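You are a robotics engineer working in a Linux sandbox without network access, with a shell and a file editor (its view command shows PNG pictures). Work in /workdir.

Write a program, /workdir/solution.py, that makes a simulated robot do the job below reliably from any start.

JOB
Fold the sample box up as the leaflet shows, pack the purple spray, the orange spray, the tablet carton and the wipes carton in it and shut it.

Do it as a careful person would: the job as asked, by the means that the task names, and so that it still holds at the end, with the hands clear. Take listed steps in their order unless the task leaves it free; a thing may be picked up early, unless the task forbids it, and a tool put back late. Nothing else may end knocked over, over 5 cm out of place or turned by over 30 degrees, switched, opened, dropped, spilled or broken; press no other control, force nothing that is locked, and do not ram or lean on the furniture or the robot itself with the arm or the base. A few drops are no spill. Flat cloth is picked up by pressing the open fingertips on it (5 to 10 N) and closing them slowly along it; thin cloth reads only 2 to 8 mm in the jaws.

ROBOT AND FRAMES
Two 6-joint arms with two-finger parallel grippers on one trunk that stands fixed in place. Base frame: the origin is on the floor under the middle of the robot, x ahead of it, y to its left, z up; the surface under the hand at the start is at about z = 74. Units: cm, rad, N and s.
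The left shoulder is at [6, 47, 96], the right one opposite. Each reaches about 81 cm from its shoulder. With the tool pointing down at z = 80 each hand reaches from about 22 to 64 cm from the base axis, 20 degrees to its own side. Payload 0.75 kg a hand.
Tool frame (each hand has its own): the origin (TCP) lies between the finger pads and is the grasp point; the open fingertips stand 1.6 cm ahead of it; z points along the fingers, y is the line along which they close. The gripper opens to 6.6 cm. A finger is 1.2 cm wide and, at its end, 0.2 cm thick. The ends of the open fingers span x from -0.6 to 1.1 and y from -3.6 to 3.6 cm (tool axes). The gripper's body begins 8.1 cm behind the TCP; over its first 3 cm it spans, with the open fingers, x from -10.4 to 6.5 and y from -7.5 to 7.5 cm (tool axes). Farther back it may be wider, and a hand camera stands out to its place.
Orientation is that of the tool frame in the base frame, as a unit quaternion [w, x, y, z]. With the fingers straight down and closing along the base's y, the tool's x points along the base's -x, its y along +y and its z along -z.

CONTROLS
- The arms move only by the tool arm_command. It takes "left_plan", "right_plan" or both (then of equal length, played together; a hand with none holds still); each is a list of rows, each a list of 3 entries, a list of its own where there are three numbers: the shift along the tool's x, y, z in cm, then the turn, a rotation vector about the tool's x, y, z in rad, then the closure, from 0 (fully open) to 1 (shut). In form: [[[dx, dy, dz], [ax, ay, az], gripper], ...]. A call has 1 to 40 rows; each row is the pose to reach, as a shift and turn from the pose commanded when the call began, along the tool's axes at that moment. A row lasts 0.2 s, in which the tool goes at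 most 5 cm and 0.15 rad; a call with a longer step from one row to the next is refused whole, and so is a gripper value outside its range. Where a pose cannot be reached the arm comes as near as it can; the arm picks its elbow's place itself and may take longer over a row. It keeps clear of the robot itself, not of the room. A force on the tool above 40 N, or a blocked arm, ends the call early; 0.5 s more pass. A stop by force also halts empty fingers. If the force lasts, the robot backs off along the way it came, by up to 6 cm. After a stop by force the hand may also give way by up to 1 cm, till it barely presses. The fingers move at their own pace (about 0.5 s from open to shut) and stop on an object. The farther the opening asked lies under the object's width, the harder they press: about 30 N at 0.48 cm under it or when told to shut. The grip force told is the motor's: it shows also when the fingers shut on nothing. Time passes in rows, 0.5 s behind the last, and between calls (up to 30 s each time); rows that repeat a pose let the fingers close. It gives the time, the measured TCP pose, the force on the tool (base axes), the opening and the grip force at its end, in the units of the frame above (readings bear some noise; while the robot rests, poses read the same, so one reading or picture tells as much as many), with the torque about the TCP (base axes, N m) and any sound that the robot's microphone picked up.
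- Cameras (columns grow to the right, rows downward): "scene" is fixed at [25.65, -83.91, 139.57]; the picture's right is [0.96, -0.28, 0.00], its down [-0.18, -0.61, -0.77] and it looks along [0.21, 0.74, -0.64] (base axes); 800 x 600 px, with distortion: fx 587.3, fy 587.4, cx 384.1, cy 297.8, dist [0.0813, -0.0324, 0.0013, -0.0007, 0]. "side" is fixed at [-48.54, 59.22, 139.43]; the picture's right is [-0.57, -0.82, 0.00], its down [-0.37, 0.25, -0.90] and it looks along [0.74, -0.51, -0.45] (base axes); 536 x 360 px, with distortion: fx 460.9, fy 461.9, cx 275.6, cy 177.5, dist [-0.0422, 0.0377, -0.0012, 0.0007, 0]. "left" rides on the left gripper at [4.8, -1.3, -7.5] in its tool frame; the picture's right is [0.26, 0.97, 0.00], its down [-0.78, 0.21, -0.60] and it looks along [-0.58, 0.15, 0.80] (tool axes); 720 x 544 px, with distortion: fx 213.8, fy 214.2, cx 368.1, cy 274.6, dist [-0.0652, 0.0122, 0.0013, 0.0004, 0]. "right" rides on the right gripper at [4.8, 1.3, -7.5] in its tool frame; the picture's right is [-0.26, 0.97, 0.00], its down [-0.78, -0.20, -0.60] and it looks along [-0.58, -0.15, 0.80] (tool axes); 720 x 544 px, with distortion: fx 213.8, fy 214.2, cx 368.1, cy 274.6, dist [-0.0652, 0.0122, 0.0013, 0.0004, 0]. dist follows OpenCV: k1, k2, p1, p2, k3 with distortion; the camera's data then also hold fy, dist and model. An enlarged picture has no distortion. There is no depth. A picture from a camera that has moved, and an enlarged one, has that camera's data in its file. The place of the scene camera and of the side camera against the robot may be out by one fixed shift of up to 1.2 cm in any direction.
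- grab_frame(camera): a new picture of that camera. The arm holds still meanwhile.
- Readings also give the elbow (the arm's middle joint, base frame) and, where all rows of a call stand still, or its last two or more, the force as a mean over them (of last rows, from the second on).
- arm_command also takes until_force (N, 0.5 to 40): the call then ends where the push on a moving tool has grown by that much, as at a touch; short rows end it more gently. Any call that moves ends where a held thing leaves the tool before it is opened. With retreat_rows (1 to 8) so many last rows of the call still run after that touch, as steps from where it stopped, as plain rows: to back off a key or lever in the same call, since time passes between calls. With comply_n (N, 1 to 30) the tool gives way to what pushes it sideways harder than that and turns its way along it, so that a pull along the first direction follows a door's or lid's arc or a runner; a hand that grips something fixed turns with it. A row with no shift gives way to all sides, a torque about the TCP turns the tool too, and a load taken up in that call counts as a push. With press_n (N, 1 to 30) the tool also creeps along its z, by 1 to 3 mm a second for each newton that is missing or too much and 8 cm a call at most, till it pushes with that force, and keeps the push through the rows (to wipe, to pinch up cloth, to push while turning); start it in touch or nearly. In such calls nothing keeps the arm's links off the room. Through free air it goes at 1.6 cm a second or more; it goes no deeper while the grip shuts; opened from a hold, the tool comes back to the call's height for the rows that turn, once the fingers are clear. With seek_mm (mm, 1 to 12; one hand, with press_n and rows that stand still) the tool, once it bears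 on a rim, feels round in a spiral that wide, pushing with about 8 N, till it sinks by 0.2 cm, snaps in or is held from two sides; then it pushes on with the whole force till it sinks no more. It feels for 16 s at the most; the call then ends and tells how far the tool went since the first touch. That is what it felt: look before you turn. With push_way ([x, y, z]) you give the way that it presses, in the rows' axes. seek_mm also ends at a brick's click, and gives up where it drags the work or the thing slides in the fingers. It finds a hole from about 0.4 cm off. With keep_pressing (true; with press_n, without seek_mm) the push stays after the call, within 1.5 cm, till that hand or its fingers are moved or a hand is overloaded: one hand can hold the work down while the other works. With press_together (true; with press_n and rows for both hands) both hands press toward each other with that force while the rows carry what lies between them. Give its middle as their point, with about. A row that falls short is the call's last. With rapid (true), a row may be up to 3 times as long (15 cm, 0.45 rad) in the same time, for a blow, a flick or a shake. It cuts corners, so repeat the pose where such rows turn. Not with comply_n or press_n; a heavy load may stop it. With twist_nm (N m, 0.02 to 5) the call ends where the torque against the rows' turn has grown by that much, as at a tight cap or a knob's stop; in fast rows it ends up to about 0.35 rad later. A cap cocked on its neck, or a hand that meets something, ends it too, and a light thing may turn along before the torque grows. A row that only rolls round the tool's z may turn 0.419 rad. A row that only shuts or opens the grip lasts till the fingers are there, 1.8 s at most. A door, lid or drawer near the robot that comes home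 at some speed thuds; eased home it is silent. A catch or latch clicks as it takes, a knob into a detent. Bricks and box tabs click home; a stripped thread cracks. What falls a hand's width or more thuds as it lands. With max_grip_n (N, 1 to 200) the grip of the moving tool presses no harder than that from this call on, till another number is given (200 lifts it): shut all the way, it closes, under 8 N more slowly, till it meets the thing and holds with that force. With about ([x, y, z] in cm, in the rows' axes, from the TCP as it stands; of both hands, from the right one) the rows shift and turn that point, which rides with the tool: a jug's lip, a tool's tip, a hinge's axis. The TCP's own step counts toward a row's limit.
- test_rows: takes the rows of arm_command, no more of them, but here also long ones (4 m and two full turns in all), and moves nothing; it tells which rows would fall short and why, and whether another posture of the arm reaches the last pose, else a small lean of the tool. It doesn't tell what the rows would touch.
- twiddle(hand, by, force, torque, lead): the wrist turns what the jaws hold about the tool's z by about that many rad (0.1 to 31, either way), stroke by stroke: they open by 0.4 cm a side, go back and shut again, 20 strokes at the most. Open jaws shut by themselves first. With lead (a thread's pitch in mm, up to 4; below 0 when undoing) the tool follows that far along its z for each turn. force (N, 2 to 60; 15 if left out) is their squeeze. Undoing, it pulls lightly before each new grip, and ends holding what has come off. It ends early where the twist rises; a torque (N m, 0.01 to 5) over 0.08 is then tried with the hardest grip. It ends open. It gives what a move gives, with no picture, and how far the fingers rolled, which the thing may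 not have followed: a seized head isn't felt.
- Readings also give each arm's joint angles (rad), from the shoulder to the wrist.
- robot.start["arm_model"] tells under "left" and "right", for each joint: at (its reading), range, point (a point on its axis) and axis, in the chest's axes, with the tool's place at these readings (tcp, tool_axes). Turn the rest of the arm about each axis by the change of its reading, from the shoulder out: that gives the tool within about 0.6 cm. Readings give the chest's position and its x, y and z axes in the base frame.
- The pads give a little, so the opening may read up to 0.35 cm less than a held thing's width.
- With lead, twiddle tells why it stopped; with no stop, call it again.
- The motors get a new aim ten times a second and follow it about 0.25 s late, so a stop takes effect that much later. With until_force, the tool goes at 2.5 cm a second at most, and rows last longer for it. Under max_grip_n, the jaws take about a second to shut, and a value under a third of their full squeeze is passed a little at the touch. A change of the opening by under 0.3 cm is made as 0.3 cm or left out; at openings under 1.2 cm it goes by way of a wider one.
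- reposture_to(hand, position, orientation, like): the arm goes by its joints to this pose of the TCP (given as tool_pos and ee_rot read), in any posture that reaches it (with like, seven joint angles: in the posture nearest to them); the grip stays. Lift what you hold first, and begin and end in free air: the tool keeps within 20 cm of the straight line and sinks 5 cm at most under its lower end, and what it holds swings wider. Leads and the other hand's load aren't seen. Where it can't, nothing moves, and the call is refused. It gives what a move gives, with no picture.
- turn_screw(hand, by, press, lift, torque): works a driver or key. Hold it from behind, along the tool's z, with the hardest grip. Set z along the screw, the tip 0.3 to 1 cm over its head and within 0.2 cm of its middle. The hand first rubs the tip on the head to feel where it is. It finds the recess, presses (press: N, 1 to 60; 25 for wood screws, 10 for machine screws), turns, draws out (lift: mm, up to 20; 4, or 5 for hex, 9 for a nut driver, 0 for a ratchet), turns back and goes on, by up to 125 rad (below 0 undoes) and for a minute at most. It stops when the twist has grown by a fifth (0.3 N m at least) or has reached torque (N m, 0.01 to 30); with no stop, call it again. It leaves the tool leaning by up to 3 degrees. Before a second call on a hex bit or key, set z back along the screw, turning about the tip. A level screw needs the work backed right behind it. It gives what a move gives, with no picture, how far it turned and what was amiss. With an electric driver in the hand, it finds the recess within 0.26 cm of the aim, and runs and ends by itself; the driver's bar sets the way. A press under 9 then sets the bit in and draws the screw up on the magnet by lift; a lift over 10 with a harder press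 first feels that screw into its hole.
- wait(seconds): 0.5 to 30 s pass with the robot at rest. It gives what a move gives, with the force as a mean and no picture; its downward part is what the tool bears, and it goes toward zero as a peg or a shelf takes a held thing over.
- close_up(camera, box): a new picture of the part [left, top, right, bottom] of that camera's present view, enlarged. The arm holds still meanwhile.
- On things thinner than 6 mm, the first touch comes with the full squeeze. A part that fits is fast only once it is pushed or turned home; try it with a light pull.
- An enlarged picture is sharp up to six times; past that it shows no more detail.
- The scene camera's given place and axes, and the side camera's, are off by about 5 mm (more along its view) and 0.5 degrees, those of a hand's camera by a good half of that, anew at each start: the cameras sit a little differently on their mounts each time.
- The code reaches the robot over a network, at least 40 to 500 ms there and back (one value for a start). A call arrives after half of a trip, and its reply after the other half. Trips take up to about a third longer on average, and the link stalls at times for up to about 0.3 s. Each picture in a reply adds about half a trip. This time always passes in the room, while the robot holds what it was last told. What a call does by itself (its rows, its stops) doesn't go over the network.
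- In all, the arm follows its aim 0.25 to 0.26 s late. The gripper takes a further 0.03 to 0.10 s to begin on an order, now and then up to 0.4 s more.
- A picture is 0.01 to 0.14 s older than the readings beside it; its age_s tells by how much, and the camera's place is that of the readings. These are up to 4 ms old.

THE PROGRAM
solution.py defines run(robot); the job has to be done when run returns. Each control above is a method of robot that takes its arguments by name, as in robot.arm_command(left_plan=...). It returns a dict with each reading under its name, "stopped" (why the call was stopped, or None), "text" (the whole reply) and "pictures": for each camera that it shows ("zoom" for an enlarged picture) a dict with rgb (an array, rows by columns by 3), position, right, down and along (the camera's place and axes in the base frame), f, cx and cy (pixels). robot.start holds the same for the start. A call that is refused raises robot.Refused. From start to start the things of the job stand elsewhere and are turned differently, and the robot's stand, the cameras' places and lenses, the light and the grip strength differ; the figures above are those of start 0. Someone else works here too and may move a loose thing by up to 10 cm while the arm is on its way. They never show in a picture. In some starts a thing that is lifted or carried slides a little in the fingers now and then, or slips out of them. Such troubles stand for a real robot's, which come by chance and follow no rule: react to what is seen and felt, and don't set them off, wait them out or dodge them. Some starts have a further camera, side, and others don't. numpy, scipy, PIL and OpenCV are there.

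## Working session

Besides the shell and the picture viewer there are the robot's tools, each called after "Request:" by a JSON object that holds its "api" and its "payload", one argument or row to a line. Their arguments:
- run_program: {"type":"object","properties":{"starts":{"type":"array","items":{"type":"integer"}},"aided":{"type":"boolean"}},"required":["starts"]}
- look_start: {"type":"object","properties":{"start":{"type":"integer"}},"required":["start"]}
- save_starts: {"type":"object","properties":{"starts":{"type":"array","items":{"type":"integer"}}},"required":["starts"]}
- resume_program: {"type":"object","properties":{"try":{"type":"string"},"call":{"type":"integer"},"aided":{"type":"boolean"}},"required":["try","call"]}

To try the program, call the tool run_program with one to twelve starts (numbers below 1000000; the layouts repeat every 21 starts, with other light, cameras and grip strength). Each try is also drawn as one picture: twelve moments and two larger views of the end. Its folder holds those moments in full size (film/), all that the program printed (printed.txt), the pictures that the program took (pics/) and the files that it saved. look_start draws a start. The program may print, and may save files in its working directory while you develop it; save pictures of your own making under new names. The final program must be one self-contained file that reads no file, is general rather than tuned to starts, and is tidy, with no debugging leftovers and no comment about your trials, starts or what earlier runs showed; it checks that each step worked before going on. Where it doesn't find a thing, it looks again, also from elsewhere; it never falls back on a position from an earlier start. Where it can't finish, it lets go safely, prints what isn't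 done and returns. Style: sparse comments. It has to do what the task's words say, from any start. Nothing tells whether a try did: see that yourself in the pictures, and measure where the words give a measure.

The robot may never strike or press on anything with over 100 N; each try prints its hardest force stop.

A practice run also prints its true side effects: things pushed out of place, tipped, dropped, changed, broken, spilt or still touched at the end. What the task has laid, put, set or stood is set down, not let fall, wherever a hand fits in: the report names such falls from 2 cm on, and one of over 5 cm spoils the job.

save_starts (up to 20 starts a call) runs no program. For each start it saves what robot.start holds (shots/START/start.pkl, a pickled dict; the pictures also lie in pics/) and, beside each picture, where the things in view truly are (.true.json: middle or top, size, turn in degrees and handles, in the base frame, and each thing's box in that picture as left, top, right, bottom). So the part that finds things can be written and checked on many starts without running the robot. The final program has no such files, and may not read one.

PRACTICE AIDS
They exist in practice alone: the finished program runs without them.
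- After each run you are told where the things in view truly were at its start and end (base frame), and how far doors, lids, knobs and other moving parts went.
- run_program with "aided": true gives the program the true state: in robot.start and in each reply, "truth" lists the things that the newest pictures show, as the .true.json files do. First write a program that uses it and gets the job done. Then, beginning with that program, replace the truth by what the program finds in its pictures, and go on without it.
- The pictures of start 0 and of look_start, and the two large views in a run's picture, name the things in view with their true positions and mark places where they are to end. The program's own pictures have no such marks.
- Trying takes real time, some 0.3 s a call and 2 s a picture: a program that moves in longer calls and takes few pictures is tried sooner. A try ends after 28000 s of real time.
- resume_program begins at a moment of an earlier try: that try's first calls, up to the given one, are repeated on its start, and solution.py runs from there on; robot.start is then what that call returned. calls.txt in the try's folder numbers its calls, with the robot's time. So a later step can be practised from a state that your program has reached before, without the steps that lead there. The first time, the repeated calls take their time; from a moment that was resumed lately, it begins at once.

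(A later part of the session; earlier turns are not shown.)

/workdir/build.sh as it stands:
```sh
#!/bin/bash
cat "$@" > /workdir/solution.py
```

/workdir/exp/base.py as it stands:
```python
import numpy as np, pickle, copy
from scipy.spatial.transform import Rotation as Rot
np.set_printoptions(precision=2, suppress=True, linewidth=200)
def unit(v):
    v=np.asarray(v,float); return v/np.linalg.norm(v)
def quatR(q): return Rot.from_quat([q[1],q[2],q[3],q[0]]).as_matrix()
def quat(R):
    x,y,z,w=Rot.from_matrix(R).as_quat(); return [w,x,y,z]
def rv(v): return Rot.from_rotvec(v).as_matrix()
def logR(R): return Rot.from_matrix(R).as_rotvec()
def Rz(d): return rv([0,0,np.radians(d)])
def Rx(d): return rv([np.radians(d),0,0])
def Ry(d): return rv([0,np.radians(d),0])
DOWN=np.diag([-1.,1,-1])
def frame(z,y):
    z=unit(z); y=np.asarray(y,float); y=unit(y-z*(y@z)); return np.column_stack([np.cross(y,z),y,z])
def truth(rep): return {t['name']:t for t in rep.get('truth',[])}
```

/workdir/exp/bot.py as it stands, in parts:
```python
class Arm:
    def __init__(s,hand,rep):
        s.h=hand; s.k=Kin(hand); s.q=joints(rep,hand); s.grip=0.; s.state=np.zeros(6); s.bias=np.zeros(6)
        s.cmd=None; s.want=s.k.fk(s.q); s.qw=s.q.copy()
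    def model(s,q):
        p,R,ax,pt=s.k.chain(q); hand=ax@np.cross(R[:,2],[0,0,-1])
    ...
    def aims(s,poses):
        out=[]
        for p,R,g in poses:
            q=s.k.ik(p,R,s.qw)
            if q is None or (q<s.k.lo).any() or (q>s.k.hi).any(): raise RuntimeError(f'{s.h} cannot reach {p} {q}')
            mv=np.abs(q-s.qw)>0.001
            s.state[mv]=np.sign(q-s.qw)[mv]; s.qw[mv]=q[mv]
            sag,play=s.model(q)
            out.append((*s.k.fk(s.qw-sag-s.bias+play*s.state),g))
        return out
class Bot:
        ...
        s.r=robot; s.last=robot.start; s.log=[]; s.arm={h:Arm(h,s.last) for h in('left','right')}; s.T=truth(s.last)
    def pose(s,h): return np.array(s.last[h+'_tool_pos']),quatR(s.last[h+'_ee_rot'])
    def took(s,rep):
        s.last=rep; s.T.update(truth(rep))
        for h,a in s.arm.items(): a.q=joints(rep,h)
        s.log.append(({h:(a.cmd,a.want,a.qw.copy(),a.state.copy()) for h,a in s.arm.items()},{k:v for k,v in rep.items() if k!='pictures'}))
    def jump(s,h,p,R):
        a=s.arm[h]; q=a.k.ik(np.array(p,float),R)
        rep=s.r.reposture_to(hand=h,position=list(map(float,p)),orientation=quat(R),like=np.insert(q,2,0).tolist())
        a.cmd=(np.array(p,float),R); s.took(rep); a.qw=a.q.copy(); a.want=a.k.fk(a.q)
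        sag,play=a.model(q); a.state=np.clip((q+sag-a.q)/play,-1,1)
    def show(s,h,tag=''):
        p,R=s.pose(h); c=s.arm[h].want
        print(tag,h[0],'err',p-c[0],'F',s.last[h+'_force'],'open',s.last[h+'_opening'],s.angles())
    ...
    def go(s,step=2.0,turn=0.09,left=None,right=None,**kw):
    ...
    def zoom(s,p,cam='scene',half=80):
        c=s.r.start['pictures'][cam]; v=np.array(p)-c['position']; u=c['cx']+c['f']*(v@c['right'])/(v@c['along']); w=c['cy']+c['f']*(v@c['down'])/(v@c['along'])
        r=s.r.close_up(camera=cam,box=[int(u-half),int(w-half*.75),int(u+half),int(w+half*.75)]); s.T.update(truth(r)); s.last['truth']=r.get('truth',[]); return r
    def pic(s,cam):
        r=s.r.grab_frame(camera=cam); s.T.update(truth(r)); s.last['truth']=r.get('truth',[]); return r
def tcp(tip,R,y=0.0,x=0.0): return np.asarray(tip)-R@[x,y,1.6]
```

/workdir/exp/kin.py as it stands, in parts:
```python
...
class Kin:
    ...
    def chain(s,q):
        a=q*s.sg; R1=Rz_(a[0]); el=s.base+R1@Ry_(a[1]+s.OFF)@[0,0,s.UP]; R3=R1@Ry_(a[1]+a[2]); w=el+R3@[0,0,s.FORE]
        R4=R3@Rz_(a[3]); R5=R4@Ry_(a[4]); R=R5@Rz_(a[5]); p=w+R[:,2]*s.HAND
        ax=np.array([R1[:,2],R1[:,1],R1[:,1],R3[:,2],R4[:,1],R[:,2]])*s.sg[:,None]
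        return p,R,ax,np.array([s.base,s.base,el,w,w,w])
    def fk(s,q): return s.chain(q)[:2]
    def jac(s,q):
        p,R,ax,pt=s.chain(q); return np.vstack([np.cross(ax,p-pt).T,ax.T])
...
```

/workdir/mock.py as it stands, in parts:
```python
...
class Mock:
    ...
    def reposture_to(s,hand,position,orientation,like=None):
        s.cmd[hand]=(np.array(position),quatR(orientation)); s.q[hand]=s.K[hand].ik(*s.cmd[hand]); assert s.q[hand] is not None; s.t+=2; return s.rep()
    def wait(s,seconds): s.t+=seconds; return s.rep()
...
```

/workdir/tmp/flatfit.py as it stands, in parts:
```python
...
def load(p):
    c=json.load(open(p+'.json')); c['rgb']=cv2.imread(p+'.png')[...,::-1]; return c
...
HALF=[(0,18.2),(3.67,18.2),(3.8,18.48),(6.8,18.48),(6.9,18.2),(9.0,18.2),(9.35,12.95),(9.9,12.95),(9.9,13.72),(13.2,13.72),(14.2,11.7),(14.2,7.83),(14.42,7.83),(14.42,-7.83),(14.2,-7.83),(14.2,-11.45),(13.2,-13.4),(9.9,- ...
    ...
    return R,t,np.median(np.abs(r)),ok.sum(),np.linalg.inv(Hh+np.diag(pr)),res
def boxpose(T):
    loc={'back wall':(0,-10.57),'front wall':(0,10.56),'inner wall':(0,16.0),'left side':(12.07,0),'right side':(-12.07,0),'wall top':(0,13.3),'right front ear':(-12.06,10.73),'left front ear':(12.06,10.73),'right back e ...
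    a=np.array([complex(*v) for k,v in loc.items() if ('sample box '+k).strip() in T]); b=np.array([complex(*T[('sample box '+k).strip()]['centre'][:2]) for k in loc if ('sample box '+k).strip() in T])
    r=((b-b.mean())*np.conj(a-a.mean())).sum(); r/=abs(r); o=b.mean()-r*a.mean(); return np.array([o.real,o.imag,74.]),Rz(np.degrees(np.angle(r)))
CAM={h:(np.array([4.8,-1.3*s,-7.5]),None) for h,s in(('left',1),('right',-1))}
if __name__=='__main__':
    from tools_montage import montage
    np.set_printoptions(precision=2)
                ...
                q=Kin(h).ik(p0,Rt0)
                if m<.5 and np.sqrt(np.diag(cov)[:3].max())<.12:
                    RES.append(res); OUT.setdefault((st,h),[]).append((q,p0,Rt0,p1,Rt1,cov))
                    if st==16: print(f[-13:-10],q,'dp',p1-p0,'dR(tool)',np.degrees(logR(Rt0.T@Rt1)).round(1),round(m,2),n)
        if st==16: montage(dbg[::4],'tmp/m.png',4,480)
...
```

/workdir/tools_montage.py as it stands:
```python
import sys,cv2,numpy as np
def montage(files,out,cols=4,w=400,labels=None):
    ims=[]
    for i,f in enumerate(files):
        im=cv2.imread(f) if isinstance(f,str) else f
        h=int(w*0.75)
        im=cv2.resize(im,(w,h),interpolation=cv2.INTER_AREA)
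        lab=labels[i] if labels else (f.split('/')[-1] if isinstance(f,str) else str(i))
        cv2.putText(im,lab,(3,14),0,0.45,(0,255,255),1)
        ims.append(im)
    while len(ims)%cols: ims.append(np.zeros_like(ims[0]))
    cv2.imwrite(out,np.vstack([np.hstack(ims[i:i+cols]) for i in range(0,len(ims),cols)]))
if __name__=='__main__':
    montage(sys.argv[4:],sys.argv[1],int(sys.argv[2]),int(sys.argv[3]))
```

View /workdir/tmp/m.png

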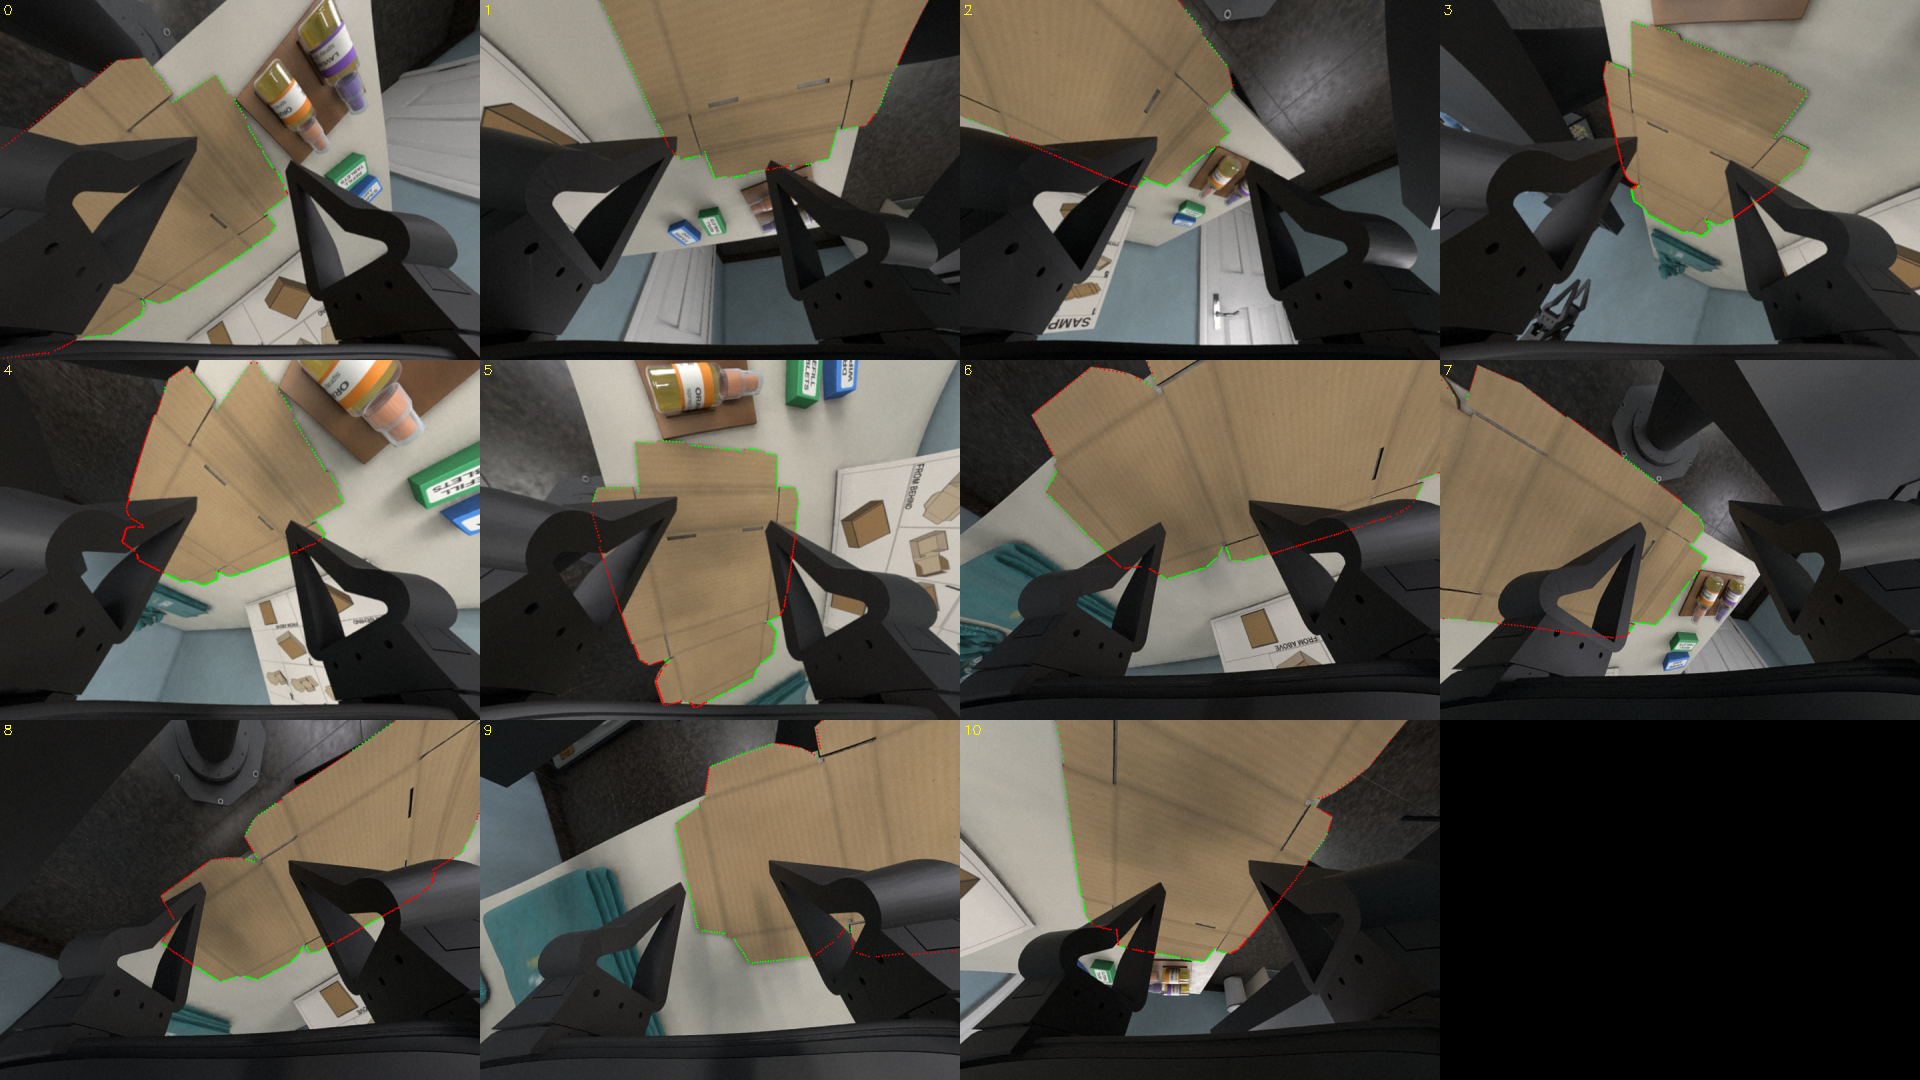

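```bash
cd /workdir; sed -i 's/np.sqrt(np.diag(cov)\[:3\].max())<.12/np.sqrt(np.diag(cov)[:3].max())<.35/; s/if st==16: print(f\[/if 0: print(f[/; s/OUT.setdefault((st,h),\[\]).append((q,p0,Rt0,p1,Rt1,cov))/OUT.setdefault((st,h),[]).append((q,p0,Rt0,p1,Rt1,cov,hR,ht,R,t))/' tmp/flatfit.py; PYTHONPATH=$PYTHONPATH:. python3 tmp/flatfit.py >/dev/null
cat > tmp/fit3.py <<'E'
exec(open('exp/base.py').read()); exec(open('exp/kin.py').read())
from scipy.optimize import least_squares
O=pickle.load(open('tmp/cal.pkl','rb'))
for (st,h),D in O.items():
    k=Kin(h)
    def tq(q):
        p,R,ax,pt=k.chain(q); hand=ax@np.cross(R[:,2],[0,0,-1]); up,fore=np.sin(q[1]+Kin.OFF),np.sin(q[1]+q[2])
        return np.array([0,.6*up+.4*fore,.7*fore+.3*hand[2],hand[3],hand[4],0])
    def model(x,d):
        q=d[0]; g=tq(q); p,R=k.fk(q+np.radians(x[:6]+x[12:18]*g+x[24:30]*np.tanh(g*10)))
        Rb=rv(np.radians(x[21:24])); p=k.base+Rb@(p-k.base)+x[18:21]; R=Rb@R
        return R@rv(np.radians(x[9:12]))@d[6],p+R@(d[7]+x[6:9])
    def err(x,d):
        R,t=model(x,d); return np.r_[t-d[9],logR(d[8].T@R)]
    Ls=[np.linalg.cholesky(np.linalg.inv(d[5]*.1+np.diag([.03]*3+[.001]*3)**2)).T for d in D]
    print(st,h,len(D))
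    for name,sig in (('offs',[5]*6+[.4]*3+[.4]*3+[1e-4]*18),('offs+base',[5]*6+[.4]*3+[.4]*3+[1e-4]*6+[1]*6+[1e-4]*6),('offs+flex',[5]*6+[.4]*3+[.4]*3+[2]*6+[1e-4]*12),('all',[5]*6+[.4]*3+[.4]*3+[2]*6+[1]*6+[1]*6)):
        sig=np.array(sig); r=least_squares(lambda u:np.r_[np.concatenate([L@err(u*sig,d) for L,d in zip(Ls,D)]),u],np.zeros(30),loss='soft_l1'); x=r.x*sig
        E=np.array([err(x,d) for d in D]); print('  ',name,'cost %.0f'%r.cost,'pos',E[:,:3].std(0),'deg',np.degrees(E[:,3:].std(0)),'\n      ',*[x[i:i+6] for i in range(0,30,6) if sig[i]>.01])
E
python3 tmp/fit3.py
```

```text
16 left 17
   offs cost 814 pos [1.01 1.12 0.9 ] deg [1.81 1.81 1.23] 
       [ 1.75  1.72 -2.17 -5.92  1.59 -2.11] [-0.24  0.02 -0.   -0.58 -0.1   0.02]
   offs+base cost 671 pos [1.03 1.12 0.87] deg [1.79 1.73 1.16] 
       [ 1.35  0.96 -0.41 -5.5   0.58 -2.46] [-0.21  0.17  0.14 -0.38 -0.13  0.01] [ 0.04 -0.67  0.52  0.4  -0.29 -0.05]
   offs+flex cost 801 pos [1.01 1.12 0.9 ] deg [1.84 1.81 1.2 ] 
       [ 1.75  2.46 -2.62 -5.94  1.58 -2.11] [-0.24  0.03 -0.05 -0.54 -0.07  0.01] [-0.   -0.81  0.62 -0.51 -0.04  0.  ]
   all cost 668 pos [1.03 1.12 0.87] deg [1.77 1.72 1.17] 
       [ 1.35  1.39 -0.43 -5.51  0.51 -2.46] [-0.21  0.17  0.2  -0.38 -0.1   0.01] [ 0.   -0.06 -0.04  0.43 -0.15 -0.  ] [ 0.01 -0.64  0.63  0.12 -0.48 -0.05] [-0.    0.05 -0.02 -0.05  0.11  0.  ]
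16 right 21
   offs cost 103 pos [0.13 0.07 0.08] deg [0.21 0.15 0.12] 
       [-0.65 -0.17  0.4   1.42 -0.31  0.36] [ 0.18  0.08 -0.39  0.12 -0.11 -0.  ]
   offs+base cost 71 pos [0.11 0.06 0.07] deg [0.16 0.12 0.1 ] 
       [-0.45  0.52 -0.14  1.54 -0.05  0.51] [ 0.15  0.1  -0.48  0.14 -0.06 -0.  ] [-0.03 -0.26 -0.15  0.25 -0.43 -0.02]
   offs+flex cost 95 pos [0.13 0.07 0.08] deg [0.2  0.15 0.11] 
       [-0.65 -0.46  0.34  1.41 -0.26  0.38] [ 0.16  0.09 -0.35  0.11 -0.09 -0.  ] [-0.    0.26  0.18  0.08  0.05 -0.  ]
   all cost 69 pos [0.11 0.06 0.07] deg [0.16 0.13 0.1 ] 
       [-0.46  0.29  0.03  1.54 -0.02  0.49] [ 0.15  0.09 -0.5   0.14 -0.06 -0.  ] [ 0.    0.13 -0.14  0.13 -0.02  0.  ] [-0.01 -0.21 -0.21  0.24 -0.42 -0.02] [ 0.    0.03  0.   -0.02 -0.03  0.  ]
9 left 22
   offs cost 186 pos [0.12 0.14 0.1 ] deg [0.22 0.22 0.2 ] 
       [ 0.32 -0.55  0.85  0.3  -1.82  0.33] [ 0.03  0.   -0.35 -0.22 -0.05 -0.  ]
   offs+base cost 142 pos [0.14 0.1  0.06] deg [0.23 0.21 0.21] 
       [-0.05  0.49  0.16  0.06 -1.98  0.02] [ 0.04 -0.01 -0.17 -0.26  0.01  0.  ] [-0.47  0.07  0.56 -0.36  0.15  0.  ]
   offs+flex cost 176 pos [0.12 0.13 0.08] deg [0.25 0.22 0.2 ] 
       [ 0.31 -0.83 -0.09  0.29 -1.8   0.33] [ 0.02 -0.03 -0.29 -0.23 -0.01 -0.  ] [ 0.    0.16  1.54  0.03 -0.53  0.  ]
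   all cost 134 pos [0.14 0.09 0.05] deg [0.24 0.21 0.21] 
       [-0.06  0.85 -0.56  0.08 -2.    0.01] [ 0.03 -0.03 -0.09 -0.26  0.03  0.  ] [-0.   -0.26  1.08  0.34 -0.16 -0.  ] [-0.48  0.1   0.68 -0.49  0.07  0.  ] [-0.    0.03 -0.02 -0.04 -0.03  0.  ]
9 right 17
   offs cost 127 pos [0.09 0.09 0.08] deg [0.16 0.15 0.17] 
       [ 1.26 -0.25  0.24 -2.39 -1.06 -1.  ] [ 0.28  0.09 -0.07 -0.11 -0.17 -0.01]
   offs+base cost 83 pos [0.1  0.07 0.05] deg [0.14 0.11 0.14] 
       [ 0.91 -0.19 -0.02 -2.82 -1.13 -1.08] [ 0.26  0.08 -0.03 -0.08 -0.16 -0.01] [-0.27  0.09  0.14  0.11  0.48  0.04]
   offs+flex cost 114 pos [0.09 0.09 0.06] deg [0.15 0.15 0.17] 
       [ 1.23 -0.58  0.9  -2.36 -0.95 -1.03] [ 0.27  0.09 -0.01 -0.1  -0.19 -0.01] [ 0.    0.4  -1.17  0.48  0.38  0.  ]
   all cost 75 pos [0.1  0.07 0.04] deg [0.15 0.11 0.13] 
       [ 0.89 -0.3   0.28 -2.76 -1.1  -1.1 ] [ 0.27  0.08 -0.01 -0.08 -0.17 -0.01] [ 0.    0.21 -0.27 -0.5   0.34 -0.  ] [-0.21  0.15  0.14  0.13  0.43  0.04] [ 0.   -0.12  0.01  0.23 -0.05  0.  ]
```

```bash
cd /workdir
python3 - <<'E'
s=open('/workdir/exp/bot.py').read()
s=s.replace("""        s.cmd=None; s.want=s.k.fk(s.q); s.qw=s.q.copy()
""","""        s.cal=np.array(CAL[hand],float); s.cmd=None; s.want=s.fk(s.q); s.qw=s.q.copy()
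    def fk(s,q):
        p,R=s.k.fk(q+np.radians(s.cal[:6])); Rb=rv(np.radians(s.cal[9:12])); return s.k.base+Rb@(p-s.k.base)+s.cal[6:9],Rb@R
    def ik(s,p,R,near=None):
        Rb=rv(np.radians(s.cal[9:12])); q=s.k.ik(s.k.base+Rb.T@(p-s.cal[6:9]-s.k.base),Rb.T@R,near)
        return None if q is None else q-np.radians(s.cal[:6])
""").replace("q=s.k.ik(p,R,s.qw)","q=s.ik(p,R,s.qw)").replace("return np.array(s.last[h+'_tool_pos']),quatR(s.last[h+'_ee_rot'])","return s.arm[h].fk(s.arm[h].q)")
s=s.replace("q=a.k.ik(np.array(p,float),R)","q=a.ik(np.array(p,float),R); p,R=a.k.fk(q)").replace("a.want=a.k.fk(a.q)","a.want=a.fk(a.q)")
s="CAL={'left':[-0.05,0.49,0.16,0.06,-1.98,0.02,-0.47,0.07,0.56,-0.36,0.15,0],'right':[0.91,-0.19,-0.02,-2.82,-1.13,-1.08,-0.27,0.09,0.14,0.11,0.48,0.04]}\n"+s
s+='''def boxpose(T):
    b=T['sample box']; C=np.array([*b['centre'][:2],74.]); yaw=b['yaw']-180
    if 'sample box back wall' in T and 'sample box front wall' in T:
        d=np.array(T['sample box front wall']['pivot'])-T['sample box back wall']['pivot']; y2=np.degrees(np.arctan2(-d[0],d[1]))
        e=(y2-yaw+180)%360-180; yaw+=np.clip(e,-.5,.5)*.6
    return C,Rz(yaw)
'''
open('/workdir/exp/bot.py','w').write(s)
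E
cat > exp/e5.py <<'E'
def run(robot):
    b=Bot(robot); C,B=boxpose(b.T)
    W=lambda *v: C+B@np.array(v)
    RL=B@Rx(-35)@Rz(-90)@DOWN
    b.jump('left',tcp(W(0,18,15),RL),RL)
    cam=robot.start['pictures']['scene']['position']; p=np.array([38,-28,100.]); v=unit(p-cam); z=unit(np.array([0,0,-1])+v*v[2]); 
    for R in (frame(z,v),frame(z,np.cross(v,z))):
        b.jump('right',p,R); b.go(right=[(p,R,0)]); r=b.zoom(p-z*5,half=100); pickle.dump((r['pictures']['zoom'],b.pose('right')),open(f'f{len(b.log)}.pkl','wb'))
    R2=B@Ry(-12)@Rx(15)@Rz(90)@DOWN; yo=3.3*np.sign(R2[:,1]@B@[-1,0,0])
    b.jump('right',tcp(W(-12,-8,15),R2),R2)
    b.go(left=[(tcp(W(-2,6,3),RL),RL,1)],right=[(tcp(W(-15.5,-4,3),R2,yo),R2,0)]); b.show('left'); b.show('right')
    for z in (1.2,.8,.4,0,-.4): b.go(step=.5,left=[(tcp(W(-2,6,z),RL),RL,1)]); b.show('left',z)
    b.pic('left'); C,B=boxpose(b.T)
    for z in (.6,.3,0):
        b.go(step=.5,right=[(tcp(W(-15.5,-4,z),R2,yo),R2,0)]); b.show('right',z)
    for x in (-14.4,-14,-13.6):
        b.go(step=.3,right=[(tcp(W(x,-4,0),R2,yo),R2,0)]); b.show('right',x)
    b.pic('right')
    for a in (5,10,15,20,30,45,60,75,90,105):
        r=3.9; t=np.radians(a)
        b.go(step=.3,right=[(tcp(W(-9.65-r*np.cos(t),-4,r*np.sin(t)),R2,yo),R2,0)]); b.pic('right'); b.show('right',a)
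    b.go(right=[(tcp(W(-14,-4,5),R2,yo),R2,0),(tcp(W(-14,-4,10),R2,yo),R2,0)]); b.pic('right'); b.show('right','rel')
    b.took(robot.wait(seconds=10)); b.pic('right'); b.show('right','wait')
E
./build.sh exp/base.py exp/kin.py exp/bot.py exp/e5.py; python3 mock.py 9 | tail -1
```

```text
Traceback (most recent call last):
  File "/workdir/mock.py", line 35, in <module>
    runpy.run_path('/workdir/solution.py')['run'](m); print('mock ok',m.t,m.calls)
    ~~~~~~~~~~~~~~~~~~~~~~~~~~~~~~~~~~~~~~~~~~~~~^^^
  File "/workdir/solution.py", line 135, in run
    b.jump('right',p,R); b.go(right=[(p,R,0)]); r=b.zoom(p-z*5,half=100); pickle.dump((r['pictures']['zoom'],b.pose('right')),open(f'f{len(b.log)}.pkl','wb'))
                         ~~~~^^^^^^^^^^^^^^^^^
  File "/workdir/solution.py", line 102, in go
    P={h:s.rows(h,w,step,turn) for h,w in(('left',left),('right',right)) if w}
         ~~~~~~^^^^^^^^^^^^^^^
  File "/workdir/solution.py", line 100, in rows
    return a.aims(out)
           ~~~~~~^^^^^
  File "/workdir/solution.py", line 68, in aims
    if q is None or (q<s.k.lo).any() or (q>s.k.hi).any(): raise RuntimeError(f'{s.h} cannot reach {p} {q}')
                                                          ^^^^^^^^^^^^^^^^^^^^^^^^^^^^^^^^^^^^^^^^^^^^^^^^^
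RuntimeError: right cannot reach [ 38. -28. 100.] [ 0.73  0.58  1.21 -0.46  2.2   0.97]
```

Request:
{"api": "run_program", "payload": {
  "starts": [9],
  "aided": true
}}

```text
start 9: the program crashed; ended at 4 s after 2 calls; force stops 0; side effects: none; picture: runs/008_start9/film.png
truly, at the start (base frame, cm): sample box middle [38.3, -8.9, 74.1], turned 176.0 degrees; purple spray middle [27.6, 26.2, 76.1], turned -92.0 degrees; sample box inside top [38.3, -9.1, 74.3], turned 176.0 degrees; orange spray middle [27.4, 19.8, 76.1], turned -92.0 degrees; tablet carton middle [50.3, 14.1, 75.1], turned 4.0 degrees; wipes carton middle [51.7, 25.2, 75.0], turned 37.0 degrees; bottle rest middle [27.4, 23.0, 74.6], turned -92.0 degrees; sample box right side middle [26.3, -8.1, 74.1], turned to 0.0 degrees (shut 90.0, open 0.0); sample box right front ear middle [27.0, 2.6, 74.1], turned to -0.0 degrees (shut 90.0, open 0.0); sample box inner wall middle [39.4, 7.0, 74.1], turned to 0.0 degrees (shut 90.0, open 0.0); sample box right back ear middle [25.6, -18.6, 74.1], turned to 0.0 degrees (shut 90.0, open 0.0); sample box front wall middle [39.0, 1.6, 74.1], turned to -0.0 degrees (shut 90.0, open 0.0); sample box wall top middle [39.2, 4.4, 74.1], turned to -0.0 degrees (shut 90.0, open 0.0); sample box back wall middle [37.6, -19.5, 74.1], turned to -0.0 degrees (shut 90.0, open 0.0); sample box left side middle [50.3, -9.7, 74.1], turned to 0.0 degrees (shut 90.0, open 0.0); sample box right lid wing middle [25.9, -29.1, 74.1], turned to 0.0 degrees (shut 90.0, open 0.0)
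truly, at the end (base frame, cm): sample box middle [38.3, -8.9, 74.1], turned 176.0 degrees; purple spray middle [27.6, 26.2, 76.1], turned -92.0 degrees; sample box inside top [38.3, -9.1, 74.3], turned 176.0 degrees; orange spray middle [27.4, 19.8, 76.1], turned -92.0 degrees; tablet carton middle [50.3, 14.1, 75.1], turned 4.0 degrees; wipes carton middle [51.7, 25.2, 75.0], turned 37.0 degrees; sample box inner wall middle [39.4, 7.0, 74.1], turned to 0.0 degrees (shut 90.0, open 0.0); sample box wall top middle [39.2, 4.4, 74.1], turned to -0.0 degrees (shut 90.0, open 0.0); sample box front wall middle [39.0, 1.6, 74.1], turned to -0.0 degrees (shut 90.0, open 0.0); sample box right front ear middle [27.0, 2.6, 74.1], turned to -0.0 degrees (shut 90.0, open 0.0); sample box left front ear middle [51.0, 1.0, 74.1], turned to -0.0 degrees (shut 90.0, open 0.0); bottle rest middle [27.4, 23.0, 74.6], turned -92.0 degrees; sample box lid middle [36.9, -29.5, 74.1], turned to 0.0 degrees (shut 90.0, open 0.0); sample box back wall middle [37.6, -19.5, 74.1], turned to -0.0 degrees (shut 90.0, open 0.0); sample box right side middle [26.3, -8.1, 74.1], turned to 0.0 degrees (shut 90.0, open 0.0); sample box left lid wing middle [47.9, -30.6, 74.1], turned to 0.0 degrees (shut 90.0, open 0.0)
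truly, parts that move: sample box right side turns from 90 (shut) to 0 (open) degrees: 0 at the start, 0 to 0 on the way, 0 at the end; sample box right front ear turns from 90 (shut) to 0 (open) degrees: -0 at the start, -0 to -0 on the way, -0 at the end; sample box inner wall turns from 90 (shut) to 0 (open) degrees: 0 at the start, 0 to 0 on the way, 0 at the end; sample box right back ear turns from 90 (shut) to 0 (open) degrees: 0 at the start, 0 to 0 on the way, 0 at the end; sample box front wall turns from 90 (shut) to 0 (open) degrees: -0 at the start, -0 to -0 on the way, -0 at the end; sample box wall top turns from 90 (shut) to 0 (open) degrees: -0 at the start, -0 to -0 on the way, -0 at the end; sample box back wall turns from 90 (shut) to 0 (open) degrees: -0 at the start, -0 to -0 on the way, -0 at the end; sample box left side turns from 90 (shut) to 0 (open) degrees: 0 at the start, 0 to 0 on the way, 0 at the end
Traceback (most recent call last):
  File "solution.py", line 135, in run
    b.jump('right',p,R); b.go(right=[(p,R,0)]); r=b.zoom(p-z*5,half=100); pickle.dump((r['pictures']['zoom'],b.pose('right')),open(f'f{len(b.log)}.pkl','wb'))
                         ~~~~^^^^^^^^^^^^^^^^^
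  File "solution.py", line 102, in go
    P={h:s.rows(h,w,step,turn) for h,w in(('left',left),('right',right)) if w}
         ~~~~~~^^^^^^^^^^^^^^^
  File "solution.py", line 100, in rows
    return a.aims(out)
           ~~~~~~^^^^^
  File "solution.py", line 68, in aims
    if q is None or (q<s.k.lo).any() or (q>s.k.hi).any(): raise RuntimeError(f'{s.h} cannot reach {p} {q}')
                                                          ^^^^^^^^^^^^^^^^^^^^^^^^^^^^^^^^^^^^^^^^^^^^^^^^^
RuntimeError: right cannot reach [ 38. -28. 100.] [ 0.73  0.58  1.21 -0.46  2.2   0.97]
```

```bash
cd /workdir; sed -i 's/p=np.array(\[38,-28,100.\]); v=unit(p-cam); z=unit(np.array(\[0,0,-1\])+v\*v\[2\]); /p=np.array([38,-25,86.]); v=unit(p-cam); z=unit([-.1,-.45,-1])/' exp/e5.py; ./build.sh exp/base.py exp/kin.py exp/bot.py exp/e5.py; python3 mock.py 9 2>&1| tail -1
```

```text
mock ok 57.19999999999998 30
```

Request:
{"api": "run_program", "payload": {
  "starts": [9],
  "aided": true
}}

```text
start 9: the program ran to its end; ended at 50 s after 46 calls; force stops 0; side effects: sample box is still touched; picture: runs/009_start9/film.png
truly, at the start (base frame, cm): sample box middle [38.3, -8.9, 74.1], turned 176.0 degrees; purple spray middle [27.6, 26.2, 76.1], turned -92.0 degrees; sample box inside top [38.3, -9.1, 74.3], turned 176.0 degrees; orange spray middle [27.4, 19.8, 76.1], turned -92.0 degrees; tablet carton middle [50.3, 14.1, 75.1], turned 4.0 degrees; wipes carton middle [51.7, 25.2, 75.0], turned 37.0 degrees; bottle rest middle [27.4, 23.0, 74.6], turned -92.0 degrees; sample box right side middle [26.3, -8.1, 74.1], turned to 0.0 degrees (shut 90.0, open 0.0); sample box right front ear middle [27.0, 2.6, 74.1], turned to -0.0 degrees (shut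 90.0, open 0.0); sample box inner wall middle [39.4, 7.0, 74.1], turned to 0.0 degrees (shut 90.0, open 0.0); sample box right back ear middle [25.6, -18.6, 74.1], turned to 0.0 degrees (shut 90.0, open 0.0); sample box front wall middle [39.0, 1.6, 74.1], turned to -0.0 degrees (shut 90.0, open 0.0); sample box wall top middle [39.2, 4.4, 74.1], turned to -0.0 degrees (shut 90.0, open 0.0); sample box back wall middle [37.6, -19.5, 74.1], turned to -0.0 degrees (shut 90.0, open 0.0); sample box left side middle [50.3, -9.7, 74.1], turned to 0.0 degrees (shut 90.0, open 0.0); sample box right lid wing middle [25.9, -29.1, 74.1], turned to 0.0 degrees (shut 90.0, open 0.0)
truly, at the end (base frame, cm): sample box middle [38.6, -9.6, 74.1], turned 176.0 degrees; purple spray middle [27.6, 26.2, 76.1], turned -92.0 degrees; sample box inside top [38.6, -9.7, 74.3], turned 176.0 degrees; orange spray middle [27.4, 19.8, 76.1], turned -92.0 degrees; tablet carton middle [50.3, 14.1, 75.1], turned 4.0 degrees; wipes carton middle [51.7, 25.2, 75.0], turned 37.0 degrees; sample box front wall middle [39.3, 1.0, 74.2], turned to 0.0 degrees (shut 90.0, open 0.0); sample box wall top middle [39.5, 3.7, 74.2], turned to -0.0 degrees (shut 90.0, open 0.0); sample box inner wall middle [39.7, 6.4, 74.2], turned to -0.0 degrees (shut 90.0, open 0.0); sample box right front ear middle [27.3, 2.0, 74.2], turned to 0.0 degrees (shut 90.0, open 0.0); sample box right side middle [26.6, -8.7, 74.2], turned to 0.0 degrees (shut 90.0, open 0.0); sample box left front ear middle [51.4, 0.3, 74.2], turned to 0.0 degrees (shut 90.0, open 0.0); sample box left side middle [50.6, -10.4, 74.2], turned to 0.0 degrees (shut 90.0, open 0.0); sample box right back ear middle [25.8, -19.2, 74.2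], turned to 0.0 degrees (shut 90.0, open 0.0); sample box back wall middle [37.8, -20.1, 74.1], turned to -0.0 degrees (shut 90.0, open 0.0); sample box left back ear middle [49.8, -20.9, 74.2], turned to 0.0 degrees (shut 90.0, open 0.0)
truly, parts that move: sample box right side turns from 90 (shut) to 0 (open) degrees: 0 at the start, 0 to 0 on the way, 0 at the end; sample box right front ear turns from 90 (shut) to 0 (open) degrees: -0 at the start, -0 to -0 on the way, 0 at the end; sample box inner wall turns from 90 (shut) to 0 (open) degrees: 0 at the start, 0 to 0 on the way, -0 at the end; sample box right back ear turns from 90 (shut) to 0 (open) degrees: 0 at the start, 0 to 0 on the way, 0 at the end; sample box front wall turns from 90 (shut) to 0 (open) degrees: -0 at the start, -0 to -0 on the way, 0 at the end; sample box wall top turns from 90 (shut) to 0 (open) degrees: -0 at the start, -0 to -0 on the way, -0 at the end; sample box back wall turns from 90 (shut) to 0 (open) degrees: -0 at the start, -0 to -0 on the way, -0 at the end; sample box left side turns from 90 (shut) to 0 (open) degrees: 0 at the start, 0 to 0 on the way, 0 at the end
 l err [ 0.03 -0.03  0.21] F [-9.6, 12.1, 5.7] open 0.0 
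 r err [-0.08 -0.01 -0.05] F [-4.4, -11.1, 6.6] open 6.59 
1.2 l err [ 0.1  -0.06  0.1 ] F [-10.0, 12.2, 5.8] open 0.0 
0.8 l err [ 0.04 -0.15  0.21] F [-9.0, 11.9, 5.9] open 0.0 
0.4 l err [ 0.11 -0.29  0.54] F [-9.4, 11.9, 9.1] open 0.0 
0 l err [ 0.2  -0.43  0.88] F [-9.8, 12.6, 12.0] open 0.0 
-0.4 l err [ 0.34 -0.56  1.26] F [-10.4, 13.2, 14.1] open 0.0 
0.6 r err [-0.15  0.42  2.01] F [0.2, 3.6, 6.8] open 6.59 
0.3 r err [-0.15  0.42  2.31] F [1.5, 3.6, 6.7] open 6.59 
0 r err [-0.17  0.38  2.59] F [0.1, 3.0, 6.3] open 6.59 
-14.4 r err [-0.11  0.46  2.53] F [-7.4, -10.9, 3.1] open 6.59 
-14 r err [-0.14  0.5   2.47] F [-7.3, -11.0, 4.1] open 6.59 
-13.6 r err [-0.14  0.51  2.56] F [-7.6, -10.8, 2.9] open 6.59 
5 r err [-0.1   0.39  2.37] F [-2.4, -1.2, -11.1] open 6.59 
10 r err [-0.08  0.47  2.42] F [-0.1, -0.8, -10.7] open 6.59 
15 r err [-0.12  0.54  2.42] F [-1.6, -1.8, -10.9] open 6.59 
20 r err [-0.17  0.47  2.41] F [-2.2, -1.7, -11.5] open 6.59 
30 r err [-0.12  0.49  2.45] F [-0.1, 1.5, -10.3] open 6.59 
45 r err [-0.1   0.49  2.43] F [-1.5, -1.9, -10.3] open 6.59 
60 r err [-0.12  0.48  2.43] F [-1.5, -1.2, -11.8] open 6.59 
75 r err [-0.06  0.61  2.65] F [-3.0, -1.4, -10.1] open 6.59 
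90 r err [-0.16  0.44  2.47] F [-10.2, -9.9, 1.7] open 6.59 
105 r err [-0.2   0.34  2.46] F [-9.3, -10.2, 4.4] open 6.59 
rel r err [-0.07  0.51  2.51] F [-0.1, -1.6, -10.8] open 6.59 
wait r err [0.02 0.71 2.9 ] F [4.2, 4.7, -6.6] open 6.59
```

```bash
cd /workdir; d=runs/009_start9; ls $d | tr '\n' ' '; python3 tools_montage.py tmp/m.png 2 800 $(ls $d/pics/*_zoom.png | head -2) $d/film/06* $(ls $d/pics/*_left.png | tail -1)
```

```text
calls.txt f3.pkl f5.pkl film film.png pics printed.txt solution.py 
```

View /workdir/tmp/m.png

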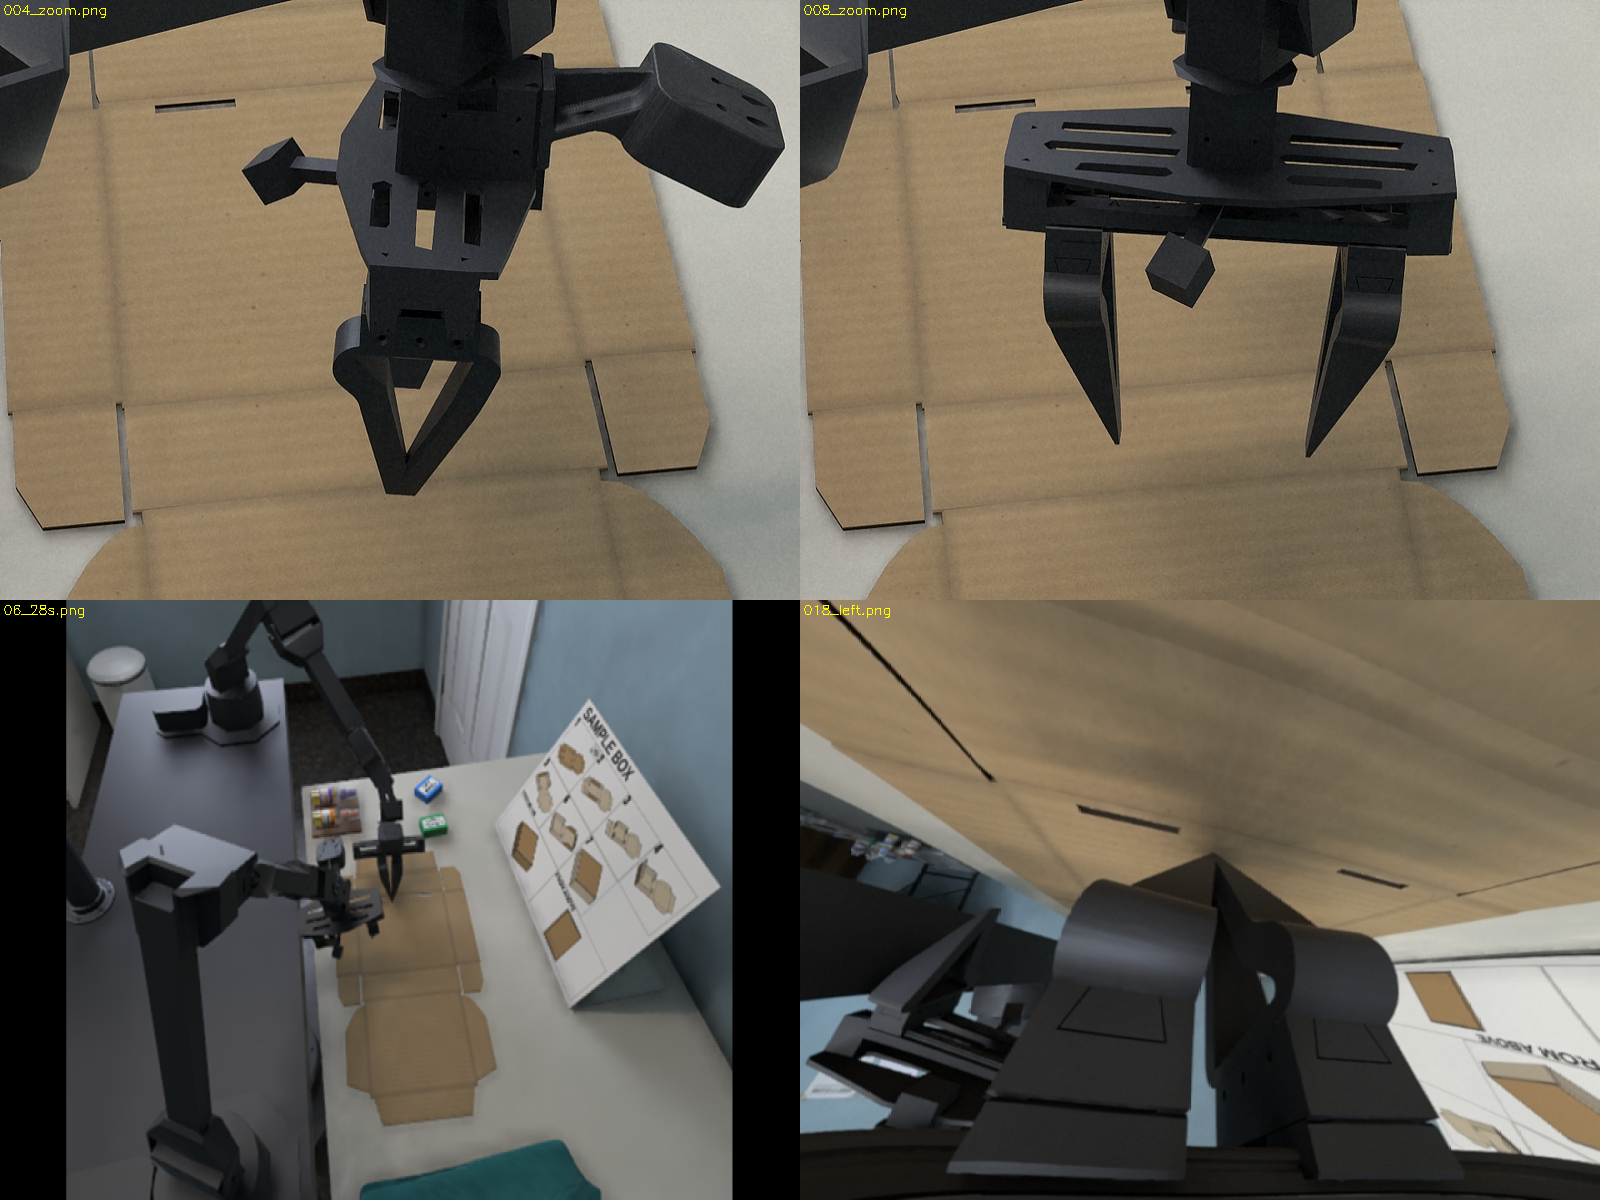

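```bash
cd /workdir; cat > tmp/fit4.py <<'E'
exec(open('exp/base.py').read()); exec(open('exp/kin.py').read())
for s in [1,2,4]:
  L=pickle.load(open(f'runs/004_start{s}/id.pkl','rb'))
  for h in ['left','right']:
    k=Kin(h); E=[];Tq=[];G=[]
    for l in L:
        qc,q,F,T=l[h]; J=k.jac(q); p,R,ax,pt=k.chain(q)
        E.append(q-qc); Tq.append(J[:3].T@F/100+J[3:].T@T); G.append([1,np.sin(q[1]+k.OFF),np.sin(q[1]+q[2]),*(ax@np.cross(R[:,2],[0,0,-1]))])
    E,Tq,G=map(np.array,(E,Tq,G)); o=[]
    for j in range(6):
        A=np.column_stack([Tq[:,j],G[:,:3],G[:,3+j]]); x=np.linalg.lstsq(A,E[:,j],rcond=None)[0]; o.append(f'K{1/x[0]:.0f} r{(A@x-E[:,j]).std()*1000:.1f}/{E[:,j].std()*1000:.1f} t{Tq[:,j].std():.2f}')
    print(s,h,*o,sep=' | ')
E
python3 tmp/fit4.py
cat > exp/e6.py <<'E'
def run(robot):
    b=Bot(robot)
    def test(h,p,R,n=1):
        p0,R0=b.arm[h].cmd
        r=robot.test_rows(**{h+'_plan':[[(R0.T@(p0+(np.array(p)-p0)*(i+1)/n-p0)).tolist(),logR(R0.T@R).tolist(),0] for i in range(n)]}); return r
    def goto(h,p,R):
        robot.reposture_to(hand=h,position=p,orientation=quat(R)); b.arm[h].cmd=(np.array(p,float),R)
    goto('left',[30,35,100],DOWN)
    for R,nm in((Rz(90)@DOWN,'y along x'),(DOWN,'cam to robot')):
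        for z in (90,80):
            goto('right',[34,-12,z],R); r=test('right',[14,-12,z],R,40); print(nm,z,r['text'][:420] if z==90 or 1 else '')
    print(list(r))
    for R,RL,nm in((DOWN,DOWN,'rail-rail'),(Rz(90)@DOWN,Rz(-90)@DOWN,'bracket-bracket'),(Rz(-90)@DOWN,Rz(90)@DOWN,'cam-cam')):
        goto('right',[36,-25,86],R); goto('left',[36,10,86],RL); r=test('right',[36,5,86],R,30); print(nm,r['text'][:300])
E
./build.sh exp/base.py exp/kin.py exp/bot.py exp/e6.py
```

```text
1 | left | K-5984 r2.5/2.6 t1.18 | K499 r11.8/15.7 t1.70 | K639 r5.4/8.1 t3.38 | K769 r3.6/4.7 t0.43 | K1076 r5.4/6.6 t2.59 | K14 r4.1/5.3 t0.05
1 | right | K1024 r3.0/3.1 t0.75 | K292 r10.5/12.7 t1.24 | K402 r3.0/9.0 t3.42 | K703 r5.1/5.8 t0.47 | K1580 r5.4/6.1 t1.82 | K22 r5.6/6.6 t0.07
2 | left | K8750 r3.1/3.1 t1.29 | K549 r14.8/18.1 t1.78 | K570 r6.4/9.3 t3.67 | K1108 r4.1/5.2 t0.46 | K2842 r5.4/6.0 t2.80 | K20 r4.3/4.9 t0.05
2 | right | K623 r3.4/3.7 t0.83 | K258 r11.2/13.5 t1.31 | K492 r3.4/8.0 t3.49 | K408 r4.0/5.0 t0.49 | K1714 r5.4/6.3 t1.90 | K101 r4.9/5.1 t0.06
4 | left | K4450 r2.5/2.6 t1.25 | K592 r12.8/15.8 t1.96 | K553 r4.8/9.0 t3.81 | K638 r3.7/5.0 t0.51 | K2052 r4.6/5.4 t2.68 | K13 r3.8/5.0 t0.04
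4 | right | K765 r3.4/3.6 t0.83 | K303 r11.7/13.8 t1.40 | K475 r3.2/8.8 t3.85 | K569 r4.5/5.3 t0.53 | K1133 r5.0/6.1 t2.04 | K26 r5.4/6.1 t0.06
```

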